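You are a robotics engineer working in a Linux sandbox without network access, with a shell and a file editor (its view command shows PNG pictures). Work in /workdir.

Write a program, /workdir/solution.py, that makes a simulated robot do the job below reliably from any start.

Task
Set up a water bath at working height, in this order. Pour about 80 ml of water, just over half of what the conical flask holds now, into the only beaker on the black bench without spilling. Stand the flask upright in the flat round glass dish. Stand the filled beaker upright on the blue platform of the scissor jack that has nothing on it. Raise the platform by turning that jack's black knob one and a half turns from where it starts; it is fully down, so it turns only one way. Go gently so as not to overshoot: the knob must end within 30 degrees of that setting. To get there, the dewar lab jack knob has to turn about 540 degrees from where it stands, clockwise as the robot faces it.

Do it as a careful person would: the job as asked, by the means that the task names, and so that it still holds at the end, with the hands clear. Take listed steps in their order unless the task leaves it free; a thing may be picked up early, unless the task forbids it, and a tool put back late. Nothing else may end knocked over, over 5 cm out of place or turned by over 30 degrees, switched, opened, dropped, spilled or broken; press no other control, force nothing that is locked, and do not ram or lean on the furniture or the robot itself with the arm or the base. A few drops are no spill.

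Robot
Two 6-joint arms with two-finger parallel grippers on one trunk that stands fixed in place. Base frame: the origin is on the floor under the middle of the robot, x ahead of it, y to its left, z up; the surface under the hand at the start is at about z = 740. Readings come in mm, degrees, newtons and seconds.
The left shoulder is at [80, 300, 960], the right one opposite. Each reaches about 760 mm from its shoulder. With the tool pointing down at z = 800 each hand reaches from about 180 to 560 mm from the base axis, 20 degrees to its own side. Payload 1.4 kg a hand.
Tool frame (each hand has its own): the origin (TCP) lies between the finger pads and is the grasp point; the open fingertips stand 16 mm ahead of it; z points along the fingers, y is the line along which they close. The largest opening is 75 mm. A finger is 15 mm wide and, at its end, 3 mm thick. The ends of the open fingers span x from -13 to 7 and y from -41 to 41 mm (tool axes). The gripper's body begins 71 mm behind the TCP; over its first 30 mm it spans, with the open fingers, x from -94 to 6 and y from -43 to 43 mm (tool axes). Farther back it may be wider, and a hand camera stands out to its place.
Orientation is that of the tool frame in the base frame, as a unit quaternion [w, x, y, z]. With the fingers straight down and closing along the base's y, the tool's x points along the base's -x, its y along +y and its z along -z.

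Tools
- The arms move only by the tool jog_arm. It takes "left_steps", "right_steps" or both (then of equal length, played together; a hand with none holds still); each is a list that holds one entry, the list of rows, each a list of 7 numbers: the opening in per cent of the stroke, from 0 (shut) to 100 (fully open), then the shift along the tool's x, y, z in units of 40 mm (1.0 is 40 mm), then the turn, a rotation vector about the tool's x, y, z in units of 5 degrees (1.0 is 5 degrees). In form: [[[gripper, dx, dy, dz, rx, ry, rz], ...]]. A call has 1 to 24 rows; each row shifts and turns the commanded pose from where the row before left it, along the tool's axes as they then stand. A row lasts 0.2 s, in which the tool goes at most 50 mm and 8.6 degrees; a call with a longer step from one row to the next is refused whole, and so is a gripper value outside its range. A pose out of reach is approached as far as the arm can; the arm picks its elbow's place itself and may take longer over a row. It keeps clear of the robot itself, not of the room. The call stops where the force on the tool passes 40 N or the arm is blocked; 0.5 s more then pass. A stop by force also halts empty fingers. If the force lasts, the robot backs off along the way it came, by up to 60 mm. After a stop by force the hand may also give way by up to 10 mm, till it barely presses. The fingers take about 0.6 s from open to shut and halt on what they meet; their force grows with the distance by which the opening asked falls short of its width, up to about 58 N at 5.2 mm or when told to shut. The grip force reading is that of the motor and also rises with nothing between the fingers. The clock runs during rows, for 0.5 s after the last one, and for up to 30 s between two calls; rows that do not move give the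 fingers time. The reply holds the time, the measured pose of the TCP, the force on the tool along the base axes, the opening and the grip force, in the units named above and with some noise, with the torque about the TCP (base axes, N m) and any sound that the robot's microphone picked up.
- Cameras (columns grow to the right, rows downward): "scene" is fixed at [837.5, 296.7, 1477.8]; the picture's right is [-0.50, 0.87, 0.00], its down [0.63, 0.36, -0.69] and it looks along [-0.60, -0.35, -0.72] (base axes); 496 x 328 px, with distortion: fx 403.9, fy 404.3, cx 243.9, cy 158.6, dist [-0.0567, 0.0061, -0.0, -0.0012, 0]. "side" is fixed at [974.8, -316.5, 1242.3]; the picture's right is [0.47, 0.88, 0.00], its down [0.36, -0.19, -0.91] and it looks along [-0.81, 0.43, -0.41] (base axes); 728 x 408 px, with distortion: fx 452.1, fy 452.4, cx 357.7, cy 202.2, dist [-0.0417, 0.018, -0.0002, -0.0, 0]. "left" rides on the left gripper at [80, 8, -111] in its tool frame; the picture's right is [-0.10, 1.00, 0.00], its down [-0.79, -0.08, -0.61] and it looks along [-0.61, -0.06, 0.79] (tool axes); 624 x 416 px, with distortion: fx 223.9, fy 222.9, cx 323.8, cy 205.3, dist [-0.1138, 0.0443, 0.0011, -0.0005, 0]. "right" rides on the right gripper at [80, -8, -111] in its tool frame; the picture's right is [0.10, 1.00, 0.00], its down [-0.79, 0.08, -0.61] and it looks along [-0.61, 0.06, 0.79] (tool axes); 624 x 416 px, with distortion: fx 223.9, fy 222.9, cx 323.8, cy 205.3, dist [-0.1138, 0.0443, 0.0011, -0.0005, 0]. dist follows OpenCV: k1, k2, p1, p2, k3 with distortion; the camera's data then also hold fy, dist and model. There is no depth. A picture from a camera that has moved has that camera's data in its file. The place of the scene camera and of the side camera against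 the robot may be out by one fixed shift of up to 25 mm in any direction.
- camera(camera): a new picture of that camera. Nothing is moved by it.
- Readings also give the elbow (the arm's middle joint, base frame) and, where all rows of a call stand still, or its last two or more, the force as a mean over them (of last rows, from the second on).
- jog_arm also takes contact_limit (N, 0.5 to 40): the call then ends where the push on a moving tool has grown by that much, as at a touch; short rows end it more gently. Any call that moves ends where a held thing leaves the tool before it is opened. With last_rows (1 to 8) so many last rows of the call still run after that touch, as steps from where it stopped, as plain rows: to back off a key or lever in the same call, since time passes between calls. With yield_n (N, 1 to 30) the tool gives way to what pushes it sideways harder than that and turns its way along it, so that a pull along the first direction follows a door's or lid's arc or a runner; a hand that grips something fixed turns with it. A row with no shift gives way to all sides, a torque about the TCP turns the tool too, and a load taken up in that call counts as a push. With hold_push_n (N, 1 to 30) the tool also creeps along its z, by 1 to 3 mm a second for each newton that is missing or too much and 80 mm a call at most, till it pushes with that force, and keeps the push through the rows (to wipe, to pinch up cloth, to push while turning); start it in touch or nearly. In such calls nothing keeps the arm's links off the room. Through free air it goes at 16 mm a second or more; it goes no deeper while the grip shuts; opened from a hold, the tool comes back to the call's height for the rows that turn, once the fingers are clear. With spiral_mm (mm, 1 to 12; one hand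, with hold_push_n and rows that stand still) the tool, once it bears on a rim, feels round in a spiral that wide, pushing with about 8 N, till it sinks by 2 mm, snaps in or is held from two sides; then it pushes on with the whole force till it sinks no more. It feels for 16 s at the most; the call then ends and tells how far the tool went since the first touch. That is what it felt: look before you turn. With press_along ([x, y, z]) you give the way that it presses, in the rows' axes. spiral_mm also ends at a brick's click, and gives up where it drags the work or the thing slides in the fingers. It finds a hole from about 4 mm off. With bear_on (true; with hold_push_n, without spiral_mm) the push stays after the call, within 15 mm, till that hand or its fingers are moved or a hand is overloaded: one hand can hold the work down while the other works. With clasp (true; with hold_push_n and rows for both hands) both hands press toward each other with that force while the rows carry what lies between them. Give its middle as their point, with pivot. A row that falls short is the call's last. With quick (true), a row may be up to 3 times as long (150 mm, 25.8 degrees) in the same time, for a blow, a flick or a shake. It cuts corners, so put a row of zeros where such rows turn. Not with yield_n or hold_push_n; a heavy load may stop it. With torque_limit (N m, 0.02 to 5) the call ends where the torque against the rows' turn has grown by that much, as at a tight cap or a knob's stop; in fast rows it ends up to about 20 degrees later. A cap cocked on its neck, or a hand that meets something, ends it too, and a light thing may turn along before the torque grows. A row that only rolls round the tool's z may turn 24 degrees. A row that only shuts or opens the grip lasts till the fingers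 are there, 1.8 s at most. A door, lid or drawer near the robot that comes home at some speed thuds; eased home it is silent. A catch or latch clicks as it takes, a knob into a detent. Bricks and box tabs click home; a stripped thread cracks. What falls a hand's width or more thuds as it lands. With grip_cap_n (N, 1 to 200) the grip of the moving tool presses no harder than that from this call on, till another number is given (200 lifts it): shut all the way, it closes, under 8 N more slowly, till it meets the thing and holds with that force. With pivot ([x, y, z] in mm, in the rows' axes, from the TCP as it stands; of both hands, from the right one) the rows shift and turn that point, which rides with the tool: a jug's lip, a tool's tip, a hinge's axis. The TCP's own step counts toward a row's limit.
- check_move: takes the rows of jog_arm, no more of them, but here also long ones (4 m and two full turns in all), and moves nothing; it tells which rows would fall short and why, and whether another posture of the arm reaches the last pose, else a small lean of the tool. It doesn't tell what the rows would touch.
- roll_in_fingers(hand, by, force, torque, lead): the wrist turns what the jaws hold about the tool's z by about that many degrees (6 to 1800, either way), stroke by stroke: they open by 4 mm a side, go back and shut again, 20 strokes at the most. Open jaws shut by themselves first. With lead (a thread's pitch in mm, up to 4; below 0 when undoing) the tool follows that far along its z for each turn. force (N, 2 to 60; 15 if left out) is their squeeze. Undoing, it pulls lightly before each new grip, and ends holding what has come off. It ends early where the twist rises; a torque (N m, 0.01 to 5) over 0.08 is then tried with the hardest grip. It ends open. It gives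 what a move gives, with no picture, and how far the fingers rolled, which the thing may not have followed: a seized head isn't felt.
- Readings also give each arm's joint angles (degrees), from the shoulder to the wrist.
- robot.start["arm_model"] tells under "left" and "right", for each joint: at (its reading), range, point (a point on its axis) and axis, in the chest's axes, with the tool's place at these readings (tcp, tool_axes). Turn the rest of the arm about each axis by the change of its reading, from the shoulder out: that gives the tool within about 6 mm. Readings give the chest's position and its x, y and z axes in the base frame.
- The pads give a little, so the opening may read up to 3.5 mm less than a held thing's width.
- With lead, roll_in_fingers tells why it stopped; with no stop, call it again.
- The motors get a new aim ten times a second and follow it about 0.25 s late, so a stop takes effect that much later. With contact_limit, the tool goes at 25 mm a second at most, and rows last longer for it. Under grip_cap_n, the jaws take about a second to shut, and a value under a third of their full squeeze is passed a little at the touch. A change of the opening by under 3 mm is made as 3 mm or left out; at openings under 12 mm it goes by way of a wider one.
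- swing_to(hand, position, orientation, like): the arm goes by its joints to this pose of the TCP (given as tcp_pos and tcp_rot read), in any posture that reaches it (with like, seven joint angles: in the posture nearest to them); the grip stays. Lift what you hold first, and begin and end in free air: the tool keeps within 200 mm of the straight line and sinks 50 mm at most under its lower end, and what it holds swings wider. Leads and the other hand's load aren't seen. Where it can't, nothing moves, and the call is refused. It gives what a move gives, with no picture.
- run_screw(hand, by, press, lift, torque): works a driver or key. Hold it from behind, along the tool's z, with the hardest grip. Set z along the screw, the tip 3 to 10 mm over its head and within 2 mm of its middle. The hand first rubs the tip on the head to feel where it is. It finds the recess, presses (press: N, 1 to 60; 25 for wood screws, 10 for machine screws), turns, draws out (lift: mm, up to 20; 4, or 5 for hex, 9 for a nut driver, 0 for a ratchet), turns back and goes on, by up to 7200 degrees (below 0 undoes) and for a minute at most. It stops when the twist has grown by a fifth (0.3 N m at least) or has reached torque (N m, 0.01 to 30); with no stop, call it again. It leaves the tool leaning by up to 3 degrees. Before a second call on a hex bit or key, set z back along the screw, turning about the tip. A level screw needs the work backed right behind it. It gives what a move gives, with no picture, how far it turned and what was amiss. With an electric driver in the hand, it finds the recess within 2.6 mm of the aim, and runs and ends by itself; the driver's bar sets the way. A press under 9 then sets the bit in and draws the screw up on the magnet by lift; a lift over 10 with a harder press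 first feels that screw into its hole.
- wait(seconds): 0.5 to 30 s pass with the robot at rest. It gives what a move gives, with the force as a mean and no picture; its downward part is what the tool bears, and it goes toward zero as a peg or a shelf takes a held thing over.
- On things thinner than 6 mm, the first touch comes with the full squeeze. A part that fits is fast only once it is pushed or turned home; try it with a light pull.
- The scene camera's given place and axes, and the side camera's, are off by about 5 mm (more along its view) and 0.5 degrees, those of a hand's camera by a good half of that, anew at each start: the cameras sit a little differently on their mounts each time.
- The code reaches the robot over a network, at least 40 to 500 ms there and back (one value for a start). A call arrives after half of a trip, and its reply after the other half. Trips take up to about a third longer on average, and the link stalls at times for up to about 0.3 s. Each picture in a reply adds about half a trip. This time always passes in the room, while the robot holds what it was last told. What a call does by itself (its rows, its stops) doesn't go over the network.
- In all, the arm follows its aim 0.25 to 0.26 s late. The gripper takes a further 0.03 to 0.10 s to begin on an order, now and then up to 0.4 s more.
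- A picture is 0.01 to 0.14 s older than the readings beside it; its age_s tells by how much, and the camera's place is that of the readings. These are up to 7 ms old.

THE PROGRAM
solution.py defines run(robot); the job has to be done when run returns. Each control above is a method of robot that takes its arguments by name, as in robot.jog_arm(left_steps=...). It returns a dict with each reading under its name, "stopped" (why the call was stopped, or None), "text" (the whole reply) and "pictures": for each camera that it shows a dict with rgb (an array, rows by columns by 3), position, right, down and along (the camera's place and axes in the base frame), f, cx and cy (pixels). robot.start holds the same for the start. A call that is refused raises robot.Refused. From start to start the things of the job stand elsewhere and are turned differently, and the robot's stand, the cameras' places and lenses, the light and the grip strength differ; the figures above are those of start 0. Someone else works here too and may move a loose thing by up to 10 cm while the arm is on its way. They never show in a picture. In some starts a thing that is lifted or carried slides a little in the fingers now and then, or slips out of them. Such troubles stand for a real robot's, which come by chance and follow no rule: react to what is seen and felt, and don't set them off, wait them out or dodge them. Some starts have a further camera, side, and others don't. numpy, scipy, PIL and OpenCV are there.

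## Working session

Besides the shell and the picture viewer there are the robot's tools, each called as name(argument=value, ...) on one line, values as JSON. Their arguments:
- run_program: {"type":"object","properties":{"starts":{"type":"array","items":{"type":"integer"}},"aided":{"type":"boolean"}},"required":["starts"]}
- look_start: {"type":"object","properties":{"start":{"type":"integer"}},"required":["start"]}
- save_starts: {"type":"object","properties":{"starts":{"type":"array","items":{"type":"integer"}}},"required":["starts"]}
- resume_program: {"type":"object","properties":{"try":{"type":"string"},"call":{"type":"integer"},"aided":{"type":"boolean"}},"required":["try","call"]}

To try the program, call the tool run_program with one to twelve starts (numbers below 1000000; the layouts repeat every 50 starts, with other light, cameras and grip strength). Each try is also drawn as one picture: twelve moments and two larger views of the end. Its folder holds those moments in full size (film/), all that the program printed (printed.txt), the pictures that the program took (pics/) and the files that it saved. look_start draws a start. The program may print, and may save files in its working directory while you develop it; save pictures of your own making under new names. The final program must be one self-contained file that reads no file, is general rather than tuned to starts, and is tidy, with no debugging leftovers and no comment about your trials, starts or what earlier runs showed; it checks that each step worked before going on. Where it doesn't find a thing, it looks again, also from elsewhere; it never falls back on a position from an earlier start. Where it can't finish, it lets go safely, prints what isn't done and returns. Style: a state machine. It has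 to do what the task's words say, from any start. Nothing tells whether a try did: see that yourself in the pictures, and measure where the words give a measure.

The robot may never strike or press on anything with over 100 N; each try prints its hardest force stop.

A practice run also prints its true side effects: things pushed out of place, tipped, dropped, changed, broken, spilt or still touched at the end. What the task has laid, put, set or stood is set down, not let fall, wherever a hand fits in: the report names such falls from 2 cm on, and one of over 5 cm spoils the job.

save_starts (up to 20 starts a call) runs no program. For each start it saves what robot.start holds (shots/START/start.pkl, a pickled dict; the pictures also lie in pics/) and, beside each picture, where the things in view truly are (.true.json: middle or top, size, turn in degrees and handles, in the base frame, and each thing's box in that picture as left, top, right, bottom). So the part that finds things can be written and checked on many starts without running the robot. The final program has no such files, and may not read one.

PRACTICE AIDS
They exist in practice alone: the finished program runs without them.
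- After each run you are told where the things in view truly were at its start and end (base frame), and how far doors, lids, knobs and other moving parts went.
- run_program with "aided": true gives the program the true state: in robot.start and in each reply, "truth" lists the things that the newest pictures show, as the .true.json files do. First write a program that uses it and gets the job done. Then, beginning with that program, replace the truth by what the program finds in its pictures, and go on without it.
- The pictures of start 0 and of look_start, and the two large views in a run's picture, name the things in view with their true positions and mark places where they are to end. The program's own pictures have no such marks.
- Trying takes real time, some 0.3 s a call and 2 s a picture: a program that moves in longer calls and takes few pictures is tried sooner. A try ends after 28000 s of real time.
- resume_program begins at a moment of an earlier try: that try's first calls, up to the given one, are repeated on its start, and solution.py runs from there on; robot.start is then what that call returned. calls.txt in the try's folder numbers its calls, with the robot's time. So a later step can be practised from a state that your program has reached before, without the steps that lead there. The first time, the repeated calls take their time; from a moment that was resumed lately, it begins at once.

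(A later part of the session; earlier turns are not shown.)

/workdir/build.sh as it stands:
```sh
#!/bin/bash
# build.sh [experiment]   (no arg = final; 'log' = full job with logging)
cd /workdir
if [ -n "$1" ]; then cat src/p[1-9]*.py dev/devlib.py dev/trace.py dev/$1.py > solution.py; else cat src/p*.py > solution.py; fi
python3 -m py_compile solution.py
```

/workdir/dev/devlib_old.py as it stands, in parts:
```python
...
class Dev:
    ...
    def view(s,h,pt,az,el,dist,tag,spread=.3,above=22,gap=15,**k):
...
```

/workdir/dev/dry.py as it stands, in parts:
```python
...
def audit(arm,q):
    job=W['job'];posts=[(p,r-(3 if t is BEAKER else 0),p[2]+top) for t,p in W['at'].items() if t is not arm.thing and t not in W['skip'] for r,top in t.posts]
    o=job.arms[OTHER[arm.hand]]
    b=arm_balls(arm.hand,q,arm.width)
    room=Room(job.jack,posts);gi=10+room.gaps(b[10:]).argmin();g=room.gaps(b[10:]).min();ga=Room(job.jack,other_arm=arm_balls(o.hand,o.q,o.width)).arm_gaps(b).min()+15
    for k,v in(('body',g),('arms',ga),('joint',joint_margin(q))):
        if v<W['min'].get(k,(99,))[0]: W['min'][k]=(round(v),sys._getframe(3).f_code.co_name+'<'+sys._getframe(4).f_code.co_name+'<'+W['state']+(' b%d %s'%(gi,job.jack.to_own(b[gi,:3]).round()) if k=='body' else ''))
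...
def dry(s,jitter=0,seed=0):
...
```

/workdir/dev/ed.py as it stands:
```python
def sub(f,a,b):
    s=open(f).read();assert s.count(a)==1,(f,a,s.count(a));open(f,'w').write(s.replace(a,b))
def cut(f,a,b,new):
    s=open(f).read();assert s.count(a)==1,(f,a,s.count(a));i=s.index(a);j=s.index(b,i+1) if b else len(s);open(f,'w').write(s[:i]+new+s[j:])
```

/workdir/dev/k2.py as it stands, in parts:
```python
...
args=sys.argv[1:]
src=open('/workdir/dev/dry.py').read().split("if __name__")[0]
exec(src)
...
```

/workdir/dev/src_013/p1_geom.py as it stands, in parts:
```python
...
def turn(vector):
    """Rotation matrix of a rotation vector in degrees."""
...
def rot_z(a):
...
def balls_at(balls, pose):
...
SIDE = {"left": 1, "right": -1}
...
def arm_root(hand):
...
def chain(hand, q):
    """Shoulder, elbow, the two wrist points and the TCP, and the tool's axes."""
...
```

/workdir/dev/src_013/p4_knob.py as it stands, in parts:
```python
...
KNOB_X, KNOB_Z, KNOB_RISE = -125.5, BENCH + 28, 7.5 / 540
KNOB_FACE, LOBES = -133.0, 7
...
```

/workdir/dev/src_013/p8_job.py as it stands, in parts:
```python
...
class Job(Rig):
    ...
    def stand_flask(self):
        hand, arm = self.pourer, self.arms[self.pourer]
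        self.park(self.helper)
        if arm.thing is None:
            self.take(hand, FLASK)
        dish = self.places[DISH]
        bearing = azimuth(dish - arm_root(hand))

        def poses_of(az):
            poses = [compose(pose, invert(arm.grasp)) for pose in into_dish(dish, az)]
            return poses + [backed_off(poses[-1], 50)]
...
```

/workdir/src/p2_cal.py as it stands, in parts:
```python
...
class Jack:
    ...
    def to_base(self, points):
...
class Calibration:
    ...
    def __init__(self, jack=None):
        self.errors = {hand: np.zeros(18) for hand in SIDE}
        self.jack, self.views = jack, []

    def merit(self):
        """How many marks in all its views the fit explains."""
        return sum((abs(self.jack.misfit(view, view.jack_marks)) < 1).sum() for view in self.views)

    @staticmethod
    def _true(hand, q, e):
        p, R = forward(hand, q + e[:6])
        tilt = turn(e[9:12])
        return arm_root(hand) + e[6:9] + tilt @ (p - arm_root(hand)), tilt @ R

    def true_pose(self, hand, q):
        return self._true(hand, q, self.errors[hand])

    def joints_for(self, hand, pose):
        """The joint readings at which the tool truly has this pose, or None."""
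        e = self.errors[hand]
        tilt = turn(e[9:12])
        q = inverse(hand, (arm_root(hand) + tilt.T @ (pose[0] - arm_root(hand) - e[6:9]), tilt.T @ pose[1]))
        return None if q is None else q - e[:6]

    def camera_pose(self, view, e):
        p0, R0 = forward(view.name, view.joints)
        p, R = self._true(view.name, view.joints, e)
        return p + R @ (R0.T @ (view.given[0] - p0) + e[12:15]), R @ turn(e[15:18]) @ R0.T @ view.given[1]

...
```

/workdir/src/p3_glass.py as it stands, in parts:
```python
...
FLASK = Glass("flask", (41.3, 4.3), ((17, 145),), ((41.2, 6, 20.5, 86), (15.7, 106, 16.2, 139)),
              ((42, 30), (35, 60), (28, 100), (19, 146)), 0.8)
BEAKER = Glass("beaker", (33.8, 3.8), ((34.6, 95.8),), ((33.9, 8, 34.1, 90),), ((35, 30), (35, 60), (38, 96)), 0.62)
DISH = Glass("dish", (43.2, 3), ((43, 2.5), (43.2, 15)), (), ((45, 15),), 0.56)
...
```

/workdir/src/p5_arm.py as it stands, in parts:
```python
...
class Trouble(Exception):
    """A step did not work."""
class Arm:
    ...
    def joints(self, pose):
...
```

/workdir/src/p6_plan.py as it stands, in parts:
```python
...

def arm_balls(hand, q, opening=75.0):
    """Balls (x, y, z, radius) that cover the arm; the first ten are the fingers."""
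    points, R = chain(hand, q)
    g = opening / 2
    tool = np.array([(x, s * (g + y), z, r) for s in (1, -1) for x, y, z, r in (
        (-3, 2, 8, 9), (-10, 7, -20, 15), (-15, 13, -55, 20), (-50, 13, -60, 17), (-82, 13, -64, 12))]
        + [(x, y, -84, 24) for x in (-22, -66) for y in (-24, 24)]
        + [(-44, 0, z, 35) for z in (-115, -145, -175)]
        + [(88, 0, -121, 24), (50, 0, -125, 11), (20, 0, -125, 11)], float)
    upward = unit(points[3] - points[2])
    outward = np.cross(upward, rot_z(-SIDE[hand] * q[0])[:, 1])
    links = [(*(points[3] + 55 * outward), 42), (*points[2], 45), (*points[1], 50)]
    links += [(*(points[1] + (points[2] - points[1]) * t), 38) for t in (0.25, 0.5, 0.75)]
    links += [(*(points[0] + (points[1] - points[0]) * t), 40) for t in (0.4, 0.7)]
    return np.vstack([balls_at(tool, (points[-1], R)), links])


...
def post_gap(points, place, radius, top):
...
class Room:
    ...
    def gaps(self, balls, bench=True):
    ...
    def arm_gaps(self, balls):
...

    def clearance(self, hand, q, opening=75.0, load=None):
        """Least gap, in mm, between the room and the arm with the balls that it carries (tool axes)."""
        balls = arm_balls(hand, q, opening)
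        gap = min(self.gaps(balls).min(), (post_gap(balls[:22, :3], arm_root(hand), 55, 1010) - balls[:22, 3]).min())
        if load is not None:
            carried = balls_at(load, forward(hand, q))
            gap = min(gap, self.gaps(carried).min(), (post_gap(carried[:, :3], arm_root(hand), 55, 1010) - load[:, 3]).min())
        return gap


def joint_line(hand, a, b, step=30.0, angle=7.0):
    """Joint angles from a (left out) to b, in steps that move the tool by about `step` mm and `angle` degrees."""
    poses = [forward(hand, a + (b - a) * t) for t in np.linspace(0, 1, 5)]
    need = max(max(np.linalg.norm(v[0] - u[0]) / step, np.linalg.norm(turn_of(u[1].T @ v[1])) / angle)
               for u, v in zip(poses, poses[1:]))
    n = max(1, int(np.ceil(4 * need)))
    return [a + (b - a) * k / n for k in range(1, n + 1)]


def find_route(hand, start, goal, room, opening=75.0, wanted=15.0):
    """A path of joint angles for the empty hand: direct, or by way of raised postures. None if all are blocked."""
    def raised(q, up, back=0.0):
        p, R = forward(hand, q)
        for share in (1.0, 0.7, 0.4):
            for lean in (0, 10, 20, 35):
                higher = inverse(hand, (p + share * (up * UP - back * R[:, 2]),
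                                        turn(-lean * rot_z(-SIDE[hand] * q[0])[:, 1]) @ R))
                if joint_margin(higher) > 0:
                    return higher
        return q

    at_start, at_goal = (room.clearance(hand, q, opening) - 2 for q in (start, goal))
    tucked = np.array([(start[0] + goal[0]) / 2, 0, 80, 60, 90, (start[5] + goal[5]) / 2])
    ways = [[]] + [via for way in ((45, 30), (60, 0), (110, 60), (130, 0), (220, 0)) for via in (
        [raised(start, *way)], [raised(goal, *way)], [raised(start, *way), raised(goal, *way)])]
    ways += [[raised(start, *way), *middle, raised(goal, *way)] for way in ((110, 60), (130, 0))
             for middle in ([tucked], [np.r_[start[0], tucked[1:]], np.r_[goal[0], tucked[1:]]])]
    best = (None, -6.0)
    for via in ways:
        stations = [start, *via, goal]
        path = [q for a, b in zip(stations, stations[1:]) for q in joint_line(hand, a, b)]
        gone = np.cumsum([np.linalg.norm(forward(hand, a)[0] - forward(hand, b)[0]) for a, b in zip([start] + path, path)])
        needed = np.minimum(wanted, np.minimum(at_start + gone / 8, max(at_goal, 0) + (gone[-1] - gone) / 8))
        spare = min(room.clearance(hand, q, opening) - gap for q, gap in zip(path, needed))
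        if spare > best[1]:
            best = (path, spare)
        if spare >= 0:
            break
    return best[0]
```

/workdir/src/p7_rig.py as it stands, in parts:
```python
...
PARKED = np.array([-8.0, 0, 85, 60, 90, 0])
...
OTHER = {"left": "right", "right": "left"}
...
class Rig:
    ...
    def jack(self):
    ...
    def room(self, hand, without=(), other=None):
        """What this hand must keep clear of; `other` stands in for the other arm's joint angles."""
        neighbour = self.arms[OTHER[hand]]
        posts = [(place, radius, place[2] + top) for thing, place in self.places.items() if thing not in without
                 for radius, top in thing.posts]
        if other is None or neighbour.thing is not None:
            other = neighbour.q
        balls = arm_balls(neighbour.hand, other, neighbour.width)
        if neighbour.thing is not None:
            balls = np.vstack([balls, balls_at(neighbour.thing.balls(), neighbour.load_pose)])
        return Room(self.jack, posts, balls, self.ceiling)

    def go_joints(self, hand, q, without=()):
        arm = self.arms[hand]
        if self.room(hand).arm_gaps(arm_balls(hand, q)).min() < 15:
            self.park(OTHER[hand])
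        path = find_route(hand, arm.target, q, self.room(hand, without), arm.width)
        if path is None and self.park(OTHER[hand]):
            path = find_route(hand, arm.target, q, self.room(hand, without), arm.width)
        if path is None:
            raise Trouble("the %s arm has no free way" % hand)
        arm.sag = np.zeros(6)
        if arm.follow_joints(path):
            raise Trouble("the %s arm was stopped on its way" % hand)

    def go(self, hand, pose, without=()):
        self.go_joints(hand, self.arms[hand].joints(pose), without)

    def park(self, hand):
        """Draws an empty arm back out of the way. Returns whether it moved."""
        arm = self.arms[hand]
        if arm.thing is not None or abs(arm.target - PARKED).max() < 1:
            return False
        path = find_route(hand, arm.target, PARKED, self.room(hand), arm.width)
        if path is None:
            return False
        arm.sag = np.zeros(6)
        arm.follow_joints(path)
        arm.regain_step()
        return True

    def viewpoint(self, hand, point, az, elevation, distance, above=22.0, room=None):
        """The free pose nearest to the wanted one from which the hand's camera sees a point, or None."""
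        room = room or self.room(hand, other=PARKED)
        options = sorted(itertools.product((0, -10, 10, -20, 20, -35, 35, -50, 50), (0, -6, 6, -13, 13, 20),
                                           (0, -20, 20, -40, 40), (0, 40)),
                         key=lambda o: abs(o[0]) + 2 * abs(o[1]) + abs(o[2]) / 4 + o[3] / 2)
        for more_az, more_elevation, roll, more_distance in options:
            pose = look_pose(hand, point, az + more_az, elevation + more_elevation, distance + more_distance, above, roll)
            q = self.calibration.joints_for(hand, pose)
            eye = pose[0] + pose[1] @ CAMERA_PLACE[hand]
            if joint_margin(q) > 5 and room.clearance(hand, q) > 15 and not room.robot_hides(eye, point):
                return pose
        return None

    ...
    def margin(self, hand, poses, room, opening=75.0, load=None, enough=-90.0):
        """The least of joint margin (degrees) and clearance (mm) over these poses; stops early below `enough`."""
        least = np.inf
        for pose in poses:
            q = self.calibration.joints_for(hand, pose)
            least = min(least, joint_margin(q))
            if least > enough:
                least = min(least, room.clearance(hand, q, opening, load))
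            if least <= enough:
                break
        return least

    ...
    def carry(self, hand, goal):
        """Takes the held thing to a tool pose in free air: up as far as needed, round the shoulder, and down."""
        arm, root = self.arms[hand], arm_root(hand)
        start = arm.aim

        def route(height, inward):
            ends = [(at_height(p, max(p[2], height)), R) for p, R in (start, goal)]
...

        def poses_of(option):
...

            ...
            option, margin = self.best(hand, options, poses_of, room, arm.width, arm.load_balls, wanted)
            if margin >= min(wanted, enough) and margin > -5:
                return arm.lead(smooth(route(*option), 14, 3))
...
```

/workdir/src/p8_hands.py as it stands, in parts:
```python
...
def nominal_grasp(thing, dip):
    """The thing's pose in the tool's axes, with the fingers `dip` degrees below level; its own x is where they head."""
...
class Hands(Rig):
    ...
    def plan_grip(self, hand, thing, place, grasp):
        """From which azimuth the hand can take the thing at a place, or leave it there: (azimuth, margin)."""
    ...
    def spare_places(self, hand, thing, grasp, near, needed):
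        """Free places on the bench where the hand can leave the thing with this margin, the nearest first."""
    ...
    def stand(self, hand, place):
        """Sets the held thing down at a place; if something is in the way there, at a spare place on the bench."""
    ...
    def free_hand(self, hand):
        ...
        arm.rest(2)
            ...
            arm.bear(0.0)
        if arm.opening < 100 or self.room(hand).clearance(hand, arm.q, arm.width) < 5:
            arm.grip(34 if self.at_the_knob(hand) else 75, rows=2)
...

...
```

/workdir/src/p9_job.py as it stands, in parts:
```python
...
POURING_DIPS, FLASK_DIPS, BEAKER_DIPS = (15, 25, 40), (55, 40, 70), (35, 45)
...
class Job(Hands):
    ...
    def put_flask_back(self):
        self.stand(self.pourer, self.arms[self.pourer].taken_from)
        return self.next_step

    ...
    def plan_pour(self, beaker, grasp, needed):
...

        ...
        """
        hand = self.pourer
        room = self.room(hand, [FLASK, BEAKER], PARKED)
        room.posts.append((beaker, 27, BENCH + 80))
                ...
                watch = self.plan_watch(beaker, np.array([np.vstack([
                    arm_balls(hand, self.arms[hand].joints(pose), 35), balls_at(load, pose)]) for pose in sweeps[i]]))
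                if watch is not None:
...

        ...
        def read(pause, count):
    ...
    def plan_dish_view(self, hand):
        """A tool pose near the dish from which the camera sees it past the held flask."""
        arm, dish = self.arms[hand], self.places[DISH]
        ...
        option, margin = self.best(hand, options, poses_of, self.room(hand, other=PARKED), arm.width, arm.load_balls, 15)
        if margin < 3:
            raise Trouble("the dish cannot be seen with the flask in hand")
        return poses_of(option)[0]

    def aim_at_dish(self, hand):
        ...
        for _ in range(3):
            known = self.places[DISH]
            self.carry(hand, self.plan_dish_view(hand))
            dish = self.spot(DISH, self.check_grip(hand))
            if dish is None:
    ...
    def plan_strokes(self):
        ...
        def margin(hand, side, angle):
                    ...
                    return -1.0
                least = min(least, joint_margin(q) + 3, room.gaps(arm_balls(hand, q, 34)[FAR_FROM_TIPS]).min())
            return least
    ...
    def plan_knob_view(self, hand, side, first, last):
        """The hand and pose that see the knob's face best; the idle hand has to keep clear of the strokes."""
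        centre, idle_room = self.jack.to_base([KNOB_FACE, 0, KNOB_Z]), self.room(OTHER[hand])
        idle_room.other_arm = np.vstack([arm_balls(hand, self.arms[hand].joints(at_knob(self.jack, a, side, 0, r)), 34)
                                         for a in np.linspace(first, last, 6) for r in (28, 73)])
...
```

```bash
cd /workdir && cp -r src dev/src_020 && cat > /tmp/e.py <<'EOF'
exec(open('/workdir/dev/ed.py').read())
f='/workdir/src/p6_plan.py'
sub(f,'''def arm_balls(hand, q, opening=75.0):
    """Balls (x, y, z, radius) that cover the arm; the first ten are the fingers."""
    points, R = chain(hand, q)
''','''def arm_balls(arm, q, opening=75.0):
    """Balls (x, y, z, radius) that cover the arm at these joint readings; the first ten are the fingers."""
    points, R = arm.calibration.true_chain(arm.hand, q)
''')
sub(f,"rot_z(-SIDE[hand] * q[0])[:, 1])\n    links","rot_z(-SIDE[arm.hand] * q[0])[:, 1])\n    links")
cut(f,'    def clearance(self, hand','def joint_line','''    def clearance(self, arm, q, opening=75.0, load=None):
        """Least gap, in mm, between the room and the arm with the balls that it carries (tool axes)."""
        balls = arm_balls(arm, q, opening)
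        carried = balls[:0] if load is None else balls_at(load, arm.calibration.true_pose(arm.hand, q))
        outer = np.vstack([balls[:22], carried])
        return min(self.gaps(np.vstack([balls, carried])).min(),
                   (post_gap(outer[:, :3], arm_root(arm.hand), 55, 1010) - outer[:, 3]).min())


''')
sub(f,'''def find_route(hand, start, goal, room, opening=75.0, wanted=15.0):
    """A path of joint angles for the empty hand: direct, or by way of raised postures. None if all are blocked."""
''','''def find_route(arm, goal, room, wanted=15.0):
    """A path of joint angles for the empty hand: direct, or by way of raised postures. None if all are blocked."""
    hand, start = arm.hand, arm.target

''')
sub(f,"room.clearance(hand, q, opening) - 2 for","room.clearance(arm, q, arm.width) - 2 for")
sub(f,"room.clearance(hand, q, opening) - gap for","room.clearance(arm, q, arm.width) - gap for")
f='/workdir/src/p2_cal.py'
cut(f,'    @staticmethod\n    def _true','    def joints_for','''    def true_chain(self, hand, q, e=None):
        """The arm's points and the tool's axes at these joint readings, with its errors as fitted or as given."""
        e = self.errors[hand] if e is None else e
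        (points, R), tilt = chain(hand, q + e[:6]), turn(e[9:12])
        return arm_root(hand) + e[6:9] + (points - arm_root(hand)) @ tilt.T, tilt @ R

    def true_pose(self, hand, q, e=None):
        points, R = self.true_chain(hand, q, e)
        return points[-1], R

''')
sub(f,"p, R = self._true(view.name, view.joints, e)","p, R = self.true_pose(view.name, view.joints, e)")
f='/workdir/src/p7_rig.py'
sub(f,"arm_balls(neighbour.hand, other,","arm_balls(neighbour, other,")
cut(f,"        if self.room(hand).arm_gaps(arm_balls(hand, q))","        if path is None:\n            raise Trouble","""        if self.room(hand).arm_gaps(arm_balls(arm, q)).min() < 15:
            self.park(OTHER[hand])
        path = find_route(arm, q, self.room(hand))
        if path is None and self.park(OTHER[hand]):
            path = find_route(arm, q, self.room(hand))
""")
sub(f,"def go_joints(self, hand, q, without=()):\n        arm = self.arms[hand]\n","def go(self, hand, pose):\n        \"\"\"Takes an empty hand to a pose by a free way; the other arm makes room if it must.\"\"\"\n        arm = self.arms[hand]\n        q = arm.joints(pose)\n")
sub(f,"""    def go(self, hand, pose, without=()):
        self.go_joints(hand, self.arms[hand].joints(pose), without)

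""","")
sub(f,"find_route(hand, arm.target, PARKED, self.room(hand), arm.width)","find_route(arm, PARKED, self.room(hand))")
sub(f,"room.clearance(hand, q) > 15","room.clearance(self.arms[hand], q) > 15")
sub(f,"room.clearance(hand, q, opening, load))","room.clearance(self.arms[hand], q, opening, load))")
sub(f,"if margin >= min(wanted, enough) and margin > -5:","if margin >= min(wanted, enough) and margin > -12:")
sub('/workdir/src/p8_hands.py',"clearance(hand, arm.q, arm.width)","clearance(arm, arm.q, arm.width)")
f='/workdir/src/p9_job.py'
sub(f,"""                    arm_balls(hand, self.arms[hand].joints(pose), 35), balls_at(load, pose)]) for pose in sweeps[i]]))""","""                    arm_balls(arm, arm.joints(pose), 35), balls_at(load, pose)]) for pose in sweeps[i]]))""")
sub(f,"""        hand = self.pourer
        room = self.room(hand, [FLASK, BEAKER], PARKED)""","""        hand, arm = self.pourer, self.arms[self.pourer]
        room = self.room(hand, [FLASK, BEAKER], PARKED)""")
sub(f,"room.gaps(arm_balls(hand, q, 34)[FAR","room.gaps(arm_balls(self.arms[hand], q, 34)[FAR")
sub(f,"""        centre, idle_room = self.jack.to_base([KNOB_FACE, 0, KNOB_Z]), self.room(OTHER[hand])
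        idle_room.other_arm = np.vstack([arm_balls(hand, self.arms[hand].joints(at_knob""","""        arm, centre, idle_room = self.arms[hand], self.jack.to_base([KNOB_FACE, 0, KNOB_Z]), self.room(OTHER[hand])
        idle_room.other_arm = np.vstack([arm_balls(arm, arm.joints(at_knob""")
# put back where it can be taken again
sub(f,"""        self.stand(self.pourer, self.arms[self.pourer].taken_from)
        return self.next_step""","""        \"\"\"Stands the flask where it came from, or as near to there as it can be taken again with steep fingers.\"\"\"
        hand, arm = self.pourer, self.arms[self.pourer]
        spots = itertools.chain([arm.taken_from], self.spare_places(hand, FLASK, arm.grasp, arm.taken_from, 9))
        steep = nominal_grasp(FLASK, FLASK_DIPS[0])
        self.stand(hand, next((spot for spot in spots if self.plan_grip(hand, FLASK, spot, steep)[1] > 6), arm.taken_from))
        return self.next_step""")
sub(f,'''sees it past the held flask."""''','''sees it past the held flask, or None."""''')
sub(f,'''        if margin < 3:
            raise Trouble("the dish cannot be seen with the flask in hand")
        return poses_of(option)[0]
''','''        return poses_of(option)[0] if margin >= 3 else None
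''')
sub(f,'''            known = self.places[DISH]
            self.carry(hand, self.plan_dish_view(hand))
''','''            known, pose = self.places[DISH], self.plan_dish_view(hand)
            if pose is None:
                return known
            self.carry(hand, pose)
''')
f='/workdir/dev/dry.py'
sub(f,"b=arm_balls(arm.hand,q,arm.width)","b=arm_balls(arm,q,arm.width)")
sub(f,"arm_balls(o.hand,o.q,o.width)","arm_balls(o,o.q,o.width)")
EOF
python3 /tmp/e.py; grep -n "go_joints\|_true\b" src/*.py dev/devlib.py dev/trace.py dev/e6.py; for a in "0 0" "5 1" "5 2" "5 3" "5 4"; do OMP_NUM_THREADS=1 python3 dev/dry.py 'range(50)' $a | cut -c1-300 | sed 's/moved.*//'; done
```

```text
ok 50 of 50 
ok 50 of 50 
ok 50 of 50 
ok 50 of 50 
ok 50 of 50 
```

```bash
cd /workdir && ./build.sh log && cat dev/devlib.py | head -60
```

```text
import pickle,time
LOG=[];LAST=[{}];QLOG=[];LAST=[{}];TAG=['']
np.set_printoptions(precision=2,suppress=True,linewidth=170)
_look=Arm.glance
def look(self,*a,**k):
    v=_look(self,*a,**k);c=copy.copy(v);c.layers={};c.free=np.packbits(c.free);c.rgb=cv2.imencode('.png',c.rgb)[1];LOG.append(dict(tag=TAG[0],v=c,truth=LAST[0].get('truth'),t=LAST[0]['time_s'],pose=self.pose,width=self.width,grasp=self.grasp if self.thing else None,thing=self.thing and self.thing.name));return v
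Arm.glance=look
_look2=Arm.look
def look2(self,*a,**k):
    v=_look2(self,*a,**k);l=LOG[-1];l['v'].p,l['v'].R,l['v'].slack=v.p,v.R,v.slack;l['pose']=self.pose;j=self.calibration.jack;l['jack']=j and (*j.origin[:2],j.yaw);return v
Arm.look=look2
_send=Arm._send
def send(self,commands,**k):
    r=_send(self,commands,**k)
    QLOG.append(dict(tag=TAG[0],hand=self.hand,cmd=inverse(self.hand,self.command),q=self.q,target=self.target,dir=self.direction,sag=self.sag,n=len(commands),force=self.force,t=self.reply['time_s'],width=self.width,truth=self.reply.get('truth'),pose=self.pose,stopped=r,grasp=self.grasp if self.thing else None,mass=self.mass,aim=self.aim,gf=self.reply.get(self.hand+'_gripper_force')));return r
Arm._send=send
def dump(rig):
    out=[]
    for l in LOG:
        out.append({**l,'v':l['v'].__dict__})
    j=rig.jack
    pickle.dump(dict(views=out,q=QLOG,jack=(*j.origin[:2],j.yaw),errors=rig.calibration.errors),open('log.pkl','wb'))
NAMES=(('flask','conical flask'),('beaker','lab beaker'),('dish','petri dish'))
def truth(r,name): return next((t for t in r.get('truth',[]) if t['name']==name),None)
def true_jack(robot):
    J=truth(robot.start,'dewar lab jack top');return Jack(J['top'][0],J['top'][1],J['yaw']+90)
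def true_places(rig,r):
    tj=true_jack(rig.robot);o={}
    for k,n in NAMES:
        t=truth(r,n)
        if t: o[k]=at_height(rig.jack.to_base(tj.to_own(np.array(t['centre'])+(2*heading(t['yaw']) if k=='beaker' else 0))),BENCH)
    return o
def tell(rig,tag,h='right'):
    a=rig.arms[h];r=a.reply;o=[]
    for t in r.get('truth',[]):
        if t['name'] in('conical flask','lab beaker','petri dish'): o.append((t['name'][:7],t['centre'],t['tilt']))
        if t['name']=='dewar lab jack knob': o.append(('knob',t['now']))
    print(tag,'t',r['time_s'],'err',a.pose[0]-a.aim[0],'dq',a.q-a.target,'w',a.width,'F',a.force,o)
class Spy:
    def __init__(s,r): s.r=r;s.start=r.start;s.Refused=r.Refused
    def __getattr__(s,n):
        f=getattr(s.r,n)
        def g(**k):
            r=f(**k);LAST[0]={**LAST[0],**r};return r
        return g
```

run_program(starts=[4,6,19], aided=true)

```text
start 4: the program ran to its end; ended at 573 s after 392 calls; force stops 0; side effects: none; picture: runs/021_start4/film.png
truly, at the start (base frame, mm): conical flask middle [532.0, -190.0, 812.0], turned 105.0 degrees; lab beaker middle [320.0, 89.0, 787.0], turned -143.0 degrees; petri dish middle [292.0, -269.0, 747.0], turned -118.0 degrees; dewar lab jack top top [480.0, 0.0, 796.0], turned -90.0 degrees; dewar lab jack knob middle [383.0, 0.0, 768.0], turned to -0.0 degrees (shut 0.0, open 5040.0); lid middle [540.0, 360.0, 829.0], turned -90.0 degrees; silica sand jar middle [540.0, 360.0, 786.0], turned -90.0 degrees; lid middle [540.0, 440.0, 829.0], turned -90.0 degrees; soapy water tray middle [528.0, -400.0, 761.0], turned -90.0 degrees; silica gel jar middle [540.0, 440.0, 786.0], turned -90.0 degrees; wiping cloth middle [357.0, 478.0, 741.0], its own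 corners [[234.0, 604.0, 741.0], [230.0, 365.0, 741.0], [471.0, 358.0, 741.0], [476.0, 597.0, 741.0]], 100% lying open; front organiser lid middle [647.0, 277.0, 896.0], turned to -0.0 degrees (shut 0.0, open 100.0); second organiser lid middle [704.0, 277.0, 896.0], turned to -0.0 degrees (shut 0.0, open 100.0); ultrasonic cleaner start key middle [704.0, -293.0, 815.0], slid to -0.0 (shut 0.0, open 2.0); dewar lab jack thrust collar middle [390.0, 0.0, 768.0], slid to -0.0 (shut -2.0, open 70.0); dewar lab jack upper inner arm middle [448.0, 0.0, 779.0], turned to -0.0 degrees (shut -2.0, open 62.0)
truly, at the end (base frame, mm): conical flask middle [406.0, -90.0, 868.0], turned 105.0 degrees; lab beaker middle [320.0, 89.0, 787.0], turned -143.0 degrees; petri dish middle [292.0, -269.0, 747.0], turned -118.0 degrees; dewar lab jack top top [480.0, 0.0, 796.0], turned -90.0 degrees; dewar lab jack knob middle [383.0, 0.0, 768.0], turned to -0.0 degrees (shut 0.0, open 5040.0); lid middle [540.0, 360.0, 829.0], turned -90.0 degrees; lid middle [540.0, 440.0, 829.0], turned -90.0 degrees; front organiser lid middle [647.0, 277.0, 896.0], turned to -0.0 degrees (shut 0.0, open 100.0); silica sand jar middle [540.0, 360.0, 786.0], turned -90.0 degrees; silica gel jar middle [540.0, 440.0, 786.0], turned -90.0 degrees; slit foam collar middle [715.0, -386.0, 907.0]; soapy water tray middle [528.0, -400.0, 761.0], turned -90.0 degrees; second organiser lid middle [704.0, 277.0, 896.0], turned to -0.0 degrees (shut 0.0, open 100.0); foam pad middle [712.0, -384.0, 882.0]; ultrasonic cleaner lid middle [712.0, -396.0, 867.0], turned to -0.0 degrees (shut 0.0, open 100.0); wiping cloth middle [357.0, 478.0, 741.0], its own corners [[234.0, 604.0, 741.0], [230.0, 365.0, 741.0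], [471.0, 358.0, 741.0], [476.0, 597.0, 741.0]], 100% lying open
truly, parts that move: dewar lab jack knob turns from 0 (shut) to 5040 (open) degrees: -0 at the start, -0 to -0 on the way, -0 at the end; front organiser lid turns from 0 (shut) to 100 (open) degrees: -0 at the start, -0 to -0 on the way, -0 at the end; second organiser lid turns from 0 (shut) to 100 (open) degrees: -0 at the start, -0 to -0 on the way, -0 at the end; ultrasonic cleaner start key slides from 0 (shut) to 2 (open) mm: -0 at the start, -0 to -0 on the way, -0 at the end; dewar lab jack thrust collar slides from -2 (shut) to 70 (open) mm: -0 at the start, -0 to -0 on the way, -0 at the end; dewar lab jack upper inner arm turns from -2 (shut) to 62 (open) degrees: -0 at the start, -0 to -0 on the way, -0 at the end; dewar lab jack platform slides from 0 (shut) to 126 (open) mm: -0 at the start, -0 to -0 on the way, -0 at the end; dewar lab jack lower inner arm turns from -2 (shut) to 62 (open) degrees: -0 at the start, -0 to -0 on the way, -0 at the end
Trouble: the right arm was stopped: stopped in row 21 (right hand): the held thing left the tool; the commanded pose is now the measured one
Trouble: not found: the flask
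Trouble: not found: the flask
Trouble: not found: the flask
Trouble: not found: the flask
Trouble: not found: the flask
Trouble: not found: the flask
Trouble: not found: the flask
Trouble: not found: the flask
Trouble: not found: the flask
Not done: pouring 80 ml into the beaker
Not done: standing the flask in the dish
Not done: standing the beaker on the jack
Not done: turning the knob

start 6: the program ran to its end; ended at 240 s after 157 calls; force stops 0; side effects: flask tipped; spilled 7 ml or g; flask is still touched; something was spilt; picture: runs/021_start6/film.png
truly, at the start (base frame, mm): conical flask middle [565.0, -274.0, 812.0], turned 3.0 degrees; lab beaker middle [395.0, 240.0, 787.0], turned 136.0 degrees; petri dish middle [347.0, -179.0, 747.0], turned 107.0 degrees; dewar lab jack top top [530.0, 0.0, 796.0], turned -90.0 degrees; dewar lab jack knob middle [433.0, 0.0, 768.0], turned to -0.0 degrees (shut 0.0, open 5040.0); lid middle [590.0, 360.0, 829.0], turned -90.0 degrees; wiping cloth middle [407.0, 478.0, 741.0], its own corners [[284.0, 604.0, 741.0], [280.0, 365.0, 741.0], [521.0, 358.0, 741.0], [526.0, 597.0, 741.0]], 100% lying open; silica sand jar middle [590.0, 360.0, 786.0], turned -90.0 degrees; lid middle [590.0, 440.0, 829.0], turned -90.0 degrees; soapy water tray middle [578.0, -400.0, 761.0], turned -90.0 degrees; silica gel jar middle [590.0, 440.0, 786.0], turned -90.0 degrees; front organiser lid middle [697.0, 277.0, 896.0], turned to -0.0 degrees (shut 0.0, open 100.0); lab thermometer middle [310.0, -550.0, 745.0], turned -90.0 degrees; dewar lab jack thrust collar middle [440.0, 0.0, 768.0], slid to -0.0 (shut -2.0, open 70.0); marker pen middle [380.0, -600.0, 749.0], turned -90.0 degrees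; dewar lab jack upper inner arm middle [498.0, 0.0, 779.0], turned to -0.0 degrees (shut -2.0, open 62.0)
truly, at the end (base frame, mm): conical flask middle [328.0, 272.0, 864.0], turned 56.0 degrees; lab beaker middle [395.0, 240.0, 787.0], turned 136.0 degrees; petri dish middle [347.0, -179.0, 747.0], turned 107.0 degrees; dewar lab jack top top [530.0, 0.0, 796.0], turned -90.0 degrees; dewar lab jack knob middle [433.0, 0.0, 768.0], turned to -0.0 degrees (shut 0.0, open 5040.0); lid middle [590.0, 360.0, 829.0], turned -90.0 degrees; silica sand jar middle [590.0, 360.0, 786.0], turned -90.0 degrees; wiping cloth middle [407.0, 478.0, 741.0], its own corners [[284.0, 604.0, 741.0], [280.0, 365.0, 741.0], [521.0, 358.0, 741.0], [526.0, 597.0, 741.0]], 100% lying open; dewar lab jack thrust collar middle [440.0, 0.0, 768.0], slid to -0.0 (shut -2.0, open 70.0); lid middle [590.0, 440.0, 829.0], turned -90.0 degrees; dewar lab jack lower inner arm middle [486.0, 0.0, 764.0], turned to -0.0 degrees (shut -2.0, open 62.0); dewar lab jack upper inner arm middle [498.0, 0.0, 779.0], turned to -0.0 degrees (shut -2.0, open 62.0); silica gel jar middle [590.0, 440.0, 786.0], turned -90.0 degrees; dewar lab jack platform middle [530.0, 0.0, 793.0], slid to -0.0 (shut 0.0, open 126.0); dewar lab jack middle [530.0, 0.0, 748.0], turned -90.0 degrees; dewar lab jack upper outer arm middle [562.0, 0.0, 779.0], turned to -0.0 degrees (shut -2.0, open 62.0)
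truly, parts that move: dewar lab jack knob turns from 0 (shut) to 5040 (open) degrees: -0 at the start, -0 to -0 on the way, -0 at the end; front organiser lid turns from 0 (shut) to 100 (open) degrees: -0 at the start, -0 to -0 on the way, -0 at the end; dewar lab jack thrust collar slides from -2 (shut) to 70 (open) mm: -0 at the start, -0 to -0 on the way, -0 at the end; dewar lab jack upper inner arm turns from -2 (shut) to 62 (open) degrees: -0 at the start, -0 to -0 on the way, -0 at the end; second organiser lid turns from 0 (shut) to 100 (open) degrees: -0 at the start, -0 to -0 on the way, -0 at the end; dewar lab jack platform slides from 0 (shut) to 126 (open) mm: -0 at the start, -0 to -0 on the way, -0 at the end; dewar lab jack lower inner arm turns from -2 (shut) to 62 (open) degrees: -0 at the start, -0 to -0 on the way, -0 at the end; dewar lab jack upper outer arm turns from -2 (shut) to 62 (open) degrees: -0 at the start, -0 to -0 on the way, -0 at the end
Trouble: a pose is out of the right arm's reach
Trouble: there is no free way for the flask
Trouble: there is no free way for the flask
Trouble: there is no free way for the flask
Trouble: there is no free way for the flask
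Trouble: there is no free way for the flask
Trouble: there is no free way for the flask
Trouble: there is no free way for the flask
Trouble: there is no free way for the flask
Trouble: there is no free way for the flask
Trouble: there is no free way for the flask
Not done: pouring 80 ml into the beaker
Not done: standing the flask in the dish
Not done: standing the beaker on the jack
Not done: turning the knob

start 19: the program ran to its end; ended at 818 s after 571 calls; force stops 0; side effects: none; picture: runs/021_start19/film.png
truly, at the start (base frame, mm): conical flask middle [456.0, -299.0, 812.0], turned 32.0 degrees; lab beaker middle [644.0, 164.0, 787.0], turned -80.0 degrees; petri dish middle [340.0, -161.0, 747.0], turned 81.0 degrees; dewar lab jack top top [587.0, -163.0, 796.0], turned -135.0 degrees; dewar lab jack knob middle [518.0, -94.0, 768.0], turned to -0.0 degrees (shut 0.0, open 5040.0); soapy water tray middle [338.0, -479.0, 761.0], turned -135.0 degrees; dewar lab jack platform middle [587.0, -163.0, 793.0], slid to -0.0 (shut 0.0, open 126.0); dewar lab jack upper inner arm middle [565.0, -140.0, 779.0], turned to -0.0 degrees (shut -2.0, open 62.0); dewar lab jack lower inner arm middle [556.0, -132.0, 764.0], turned to -0.0 degrees (shut -2.0, open 62.0); dewar lab jack upper outer arm middle [609.0, -185.0, 779.0], turned to -0.0 degrees (shut -2.0, open 62.0); dewar lab jack thrust collar middle [524.0, -99.0, 768.0], slid to -0.0 (shut -2.0, open 70.0); dewar lab jack lower outer arm middle [618.0, -193.0, 764.0], turned to -0.0 degrees (shut -2.0, open 62.0); dewar lab jack middle [587.0, -163.0, 748.0], turned -135.0 degrees; ultrasonic cleaner start key middle [538.0, -528.0, 815.0], slid to -0.0 (shut 0.0,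 open 2.0); foam pad middle [480.0, -599.0, 882.0]; slit foam collar middle [480.0, -602.0, 907.0]
truly, at the end (base frame, mm): conical flask middle [343.0, -158.0, 824.0], turned 59.0 degrees; lab beaker middle [595.0, -164.0, 857.0], turned -94.0 degrees; petri dish middle [343.0, -158.0, 747.0], turned 80.0 degrees; dewar lab jack top top [588.0, -163.0, 809.0], turned -135.0 degrees; dewar lab jack knob middle [520.0, -95.0, 775.0], turned to 538.7 degrees (shut 0.0, open 5040.0); slit foam collar middle [480.0, -602.0, 907.0]; foam pad middle [480.0, -599.0, 882.0]; ultrasonic cleaner lid middle [471.0, -606.0, 867.0], turned to -0.0 degrees (shut 0.0, open 100.0); ultrasonic cleaner start key middle [538.0, -528.0, 815.0], slid to -0.0 (shut 0.0, open 2.0); soapy water tray middle [338.0, -479.0, 761.0], turned -135.0 degrees; dewar lab jack platform middle [588.0, -163.0, 807.0], slid to 13.5 (shut 0.0, open 126.0); dewar lab jack upper outer arm middle [610.0, -186.0, 791.0], turned to 4.8 degrees (shut -2.0, open 62.0); dewar lab jack upper inner arm middle [566.0, -141.0, 791.0], turned to 4.8 degrees (shut -2.0, open 62.0); ultrasonic cleaner middle [479.0, -612.0, 802.0], turned -136.0 degrees; dewar lab jack lower outer arm middle [619.0, -194.0, 770.0], turned to 4.8 degrees (shut -2.0, open 62.0); dewar lab jack lower inner arm middle [557.0, -133.0, 770.0], turned to 2.4 degrees (shut -2.0, open 62.0)
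truly, parts that move: dewar lab jack knob turns from 0 (shut) to 5040 (open) degrees: -0 at the start, -0 to 538.7 on the way, 538.7 at the end; dewar lab jack platform slides from 0 (shut) to 126 (open) mm: -0 at the start, -0 to 13.5 on the way, 13.5 at the end; dewar lab jack upper inner arm turns from -2 (shut) to 62 (open) degrees: -0 at the start, -0 to 4.8 on the way, 4.8 at the end; dewar lab jack lower inner arm turns from -2 (shut) to 62 (open) degrees: -0 at the start, -0 to 2.4 on the way, 2.4 at the end; dewar lab jack upper outer arm turns from -2 (shut) to 62 (open) degrees: -0 at the start, -0 to 4.8 on the way, 4.8 at the end; dewar lab jack thrust collar slides from -2 (shut) to 70 (open) mm: -0 at the start, -0 to 6.8 on the way, 6.8 at the end; dewar lab jack lower outer arm turns from -2 (shut) to 62 (open) degrees: -0 at the start, -0 to 4.8 on the way, 4.8 at the end; ultrasonic cleaner start key slides from 0 (shut) to 2 (open) mm: -0 at the start, -0 to -0 on the way, -0 at the end
```

```bash
cd /workdir && head -50 runs/021_start4/trace.txt | cut -c1-220; echo ======; head -90 runs/021_start6/trace.txt | cut -c1-200
```

```text
  49 survey [] -> None {'flask': [532.8, -202.2, 740.0], 'beaker': [326.6, 80.2, 740.0], 'dish': [295.8, -275.5, 740.0]}
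49 prepare [] -> next_step 
    55 spot ['beaker'] -> [326.06  80.95 740.  ] 
  55 locate ['beaker', 'left'] -> [326.06  80.95 740.  ] 
55 arrange [] -> pour 
      60 spot ['flask'] -> [ 534.82 -200.22  740.  ] 
    77 FIT flask foot shift [-5.9  1.   1.6] ddip -3.0 m 0.39 true tilt 1
    77 FIT flask foot shift [ -6.8  -1.  -14.8] ddip -3.0 m 0.19 true tilt 1
    77 check_grip ['right'] ->  [(35.2, np.float64(14.8))]
  77 take ['right', 'flask', 15] -> None [(35.2, np.float64(14.8))]
  86 carry !! Trouble('the right arm was stopped: stopped in row 21 (right hand): the held thing left the tool; the commanded pose is now the measured one')
86 pour !! Trouble('the right arm was stopped: stopped in row 21 (right hand): the held thing left the tool; the commanded pose is now the measured one')
  88 free_hand ['left'] -> None 
  95 free_hand ['right'] -> None 
  148 survey !! Trouble('not found: the flask')
148 recover !! Trouble('not found: the flask')
  150 free_hand ['left'] -> None 
  151 free_hand ['right'] -> None 
  196 survey !! Trouble('not found: the flask')
196 recover !! Trouble('not found: the flask')
  199 free_hand ['left'] -> None 
  200 free_hand ['right'] -> None 
  246 survey !! Trouble('not found: the flask')
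246 recover !! Trouble('not found: the flask')
  248 free_hand ['left'] -> None 
  249 free_hand ['right'] -> None 
  296 survey !! Trouble('not found: the flask')
296 recover !! Trouble('not found: the flask')
  299 free_hand ['left'] -> None 
  300 free_hand ['right'] -> None 
  348 survey !! Trouble('not found: the flask')
348 recover !! Trouble('not found: the flask')
  351 free_hand ['left'] -> None 
  352 free_hand ['right'] -> None 
  402 survey !! Trouble('not found: the flask')
402 recover !! Trouble('not found: the flask')
  404 free_hand ['left'] -> None 
  405 free_hand ['right'] -> None 
  456 survey !! Trouble('not found: the flask')
456 recover !! Trouble('not found: the flask')
  458 free_hand ['left'] -> None 
  459 free_hand ['right'] -> None 
  512 survey !! Trouble('not found: the flask')
512 recover !! Trouble('not found: the flask')
  514 free_hand ['left'] -> None 
  515 free_hand ['right'] -> None 
  569 survey !! Trouble('not found: the flask')
569 recover !! Trouble('not found: the flask')
  572 free_hand ['left'] -> None 
  573 free_hand ['right'] -> None 
======
  61 survey [] -> None {'flask': [568.3, -273.2, 740.0], 'beaker': [400.5, 240.6, 740.0], 'dish': [351.1, -177.9, 740.0]}
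61 prepare [] -> next_step 
    67 spot ['beaker'] -> [401.77 242.06 740.  ] 
  67 locate ['beaker', 'left'] -> [401.77 242.06 740.  ] 
67 arrange [] -> pour 
      72 spot ['flask'] -> [ 569.59 -273.68  740.  ] 
    91 FIT flask foot shift [-6.2  0.  -1.3] ddip -3.0 m 0.42 true tilt 0
    91 FIT flask foot shift [ -6.8  -1.  -13.3] ddip -3.0 m 0.19 true tilt 0
    91 check_grip ['right'] ->  [(36.1, np.float64(14.9))]
  91 take ['right', 'flask', 15] -> None [(36.1, np.float64(14.9))]
  108 FIT flask foot shift [-6.1 -1.   0.2] ddip -3.0 m 0.56 true tilt 54
  108 FIT flask foot shift [ -7.   -1.  -16.3] ddip -3.0 m 0.21 true tilt 54
  108 check_grip ['right'] ->  [(36.1, np.float64(14.9))]
  109 spot ['beaker'] -> [401.52 244.06 740.  ] 
  118 ML 0.0 floor 4.00 tilt 71.5 true 67
  122 ML 0.0 floor 4.00 tilt 73.0 true 68
  127 ML 0.0 floor 4.00 tilt 75.1 true 70
  131 ML 0.0 floor 4.00 tilt 76.6 true 72
  135 ML 0.0 floor 4.00 tilt 78.6 true 74
  140 ML 0.0 floor 4.00 tilt 80.4 true 76
  144 ML 0.0 floor 4.00 tilt 82.1 true 77
  148 ML 0.0 floor 4.00 tilt 84.2 true 79
  152 ML 0.0 floor 4.00 tilt 85.9 true 81
  157 ML 0.0 floor 4.00 tilt 87.3 true 82
  161 ML 27.0 floor 4.00 tilt 89.2 true 84
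  165 ML 38.3 floor 4.00 tilt 90.6 true 85
  169 ML 50.5 floor 4.00 tilt 91.9 true 87
  175 ML 66.2 floor 4.00 tilt 93.4 true 88
  175 ML 66.2 floor 4.00 tilt 93.4 true 88
  180 ML 67.9 floor 4.00 tilt 93.6 true 88
  180 ML 68.8 floor 4.00 tilt 93.6 true 88
  186 ML 74.9 floor 4.00 tilt 94.4 true 89
  186 ML 75.8 floor 4.00 tilt 94.4 true 89
  191 ML 75.8 floor 4.00 tilt 94.3 true 89
  191 ML 74.9 floor 4.00 tilt 94.3 true 89
  197 ML 76.6 floor 4.00 tilt 94.7 true 89
  197 ML 76.6 floor 4.00 tilt 94.7 true 89
  202 ML 80.1 floor 4.00 tilt 95.5 true 90
  202 ML 81.0 floor 4.00 tilt 95.5 true 90
  211 ML 78.4 floor 4.00 tilt 88.9 true 84
  211 ML 78.4 floor 4.00 tilt 88.9 true 84
  211 ML 79.3 floor 4.00 tilt 88.9 true 84
  211 fill [] -> True 
  211 tip_to !! Trouble("a pose is out of the right arm's reach")
211 pour !! Trouble("a pose is out of the right arm's reach")
  214 free_hand ['left'] -> None 
        218 carry !! Trouble('there is no free way for the flask')
      218 lower !! Trouble('there is no free way for the flask')
    218 stand !! Trouble('there is no free way for the flask')
  218 free_hand !! Trouble('there is no free way for the flask')
218 recover !! Trouble('there is no free way for the flask')
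  219 free_hand ['left'] -> None 
        220 carry !! Trouble('there is no free way for the flask')
      220 lower !! Trouble('there is no free way for the flask')
    220 stand !! Trouble('there is no free way for the flask')
  220 free_hand !! Trouble('there is no free way for the flask')
220 recover !! Trouble('there is no free way for the flask')
  222 free_hand ['left'] -> None 
        223 carry !! Trouble('there is no free way for the flask')
      223 lower !! Trouble('there is no free way for the flask')
    223 stand !! Trouble('there is no free way for the flask')
  223 free_hand !! Trouble('there is no free way for the flask')
223 recover !! Trouble('there is no free way for the flask')
  224 free_hand ['left'] -> None 
        225 carry !! Trouble('there is no free way for the flask')
      225 lower !! Trouble('there is no free way for the flask')
    225 stand !! Trouble('there is no free way for the flask')
  225 free_hand !! Trouble('there is no free way for the flask')
225 recover !! Trouble('there is no free way for the flask')
  227 free_hand ['left'] -> None 
        228 carry !! Trouble('there is no free way for the flask')
      228 lower !! Trouble('there is no free way for the flask')
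    228 stand !! Trouble('there is no free way for the flask')
  228 free_hand !! Trouble('there is no free way for the flask')
228 recover !! Trouble('there is no free way for the flask')
  229 free_hand ['left'] -> None 
        230 carry !! Trouble('there is no free way for the flask')
      230 lower !! Trouble('there is no free way for the flask')
    230 stand !! Trouble('there is no free way for the flask')
  230 free_hand !! Trouble('there is no free way for the flask')
230 recover !! Trouble('there is no free way for the flask')
  232 free_hand ['left'] -> None 
        233 carry !! Trouble('there is no free way for the flask')
      233 lower !! Trouble('there is no free way for the flask')
    233 stand !! Trouble('there is no free way for the flask')
  233 free_hand !! Trouble('there is no free way for the flask')
233 recover !! Trouble('there is no free way for the flask')
  234 free_hand ['left'] -> None 
        235 carry !! Trouble('there is no free way for the flask')
      235 lower !! Trouble('there is no free way for the flask')
```

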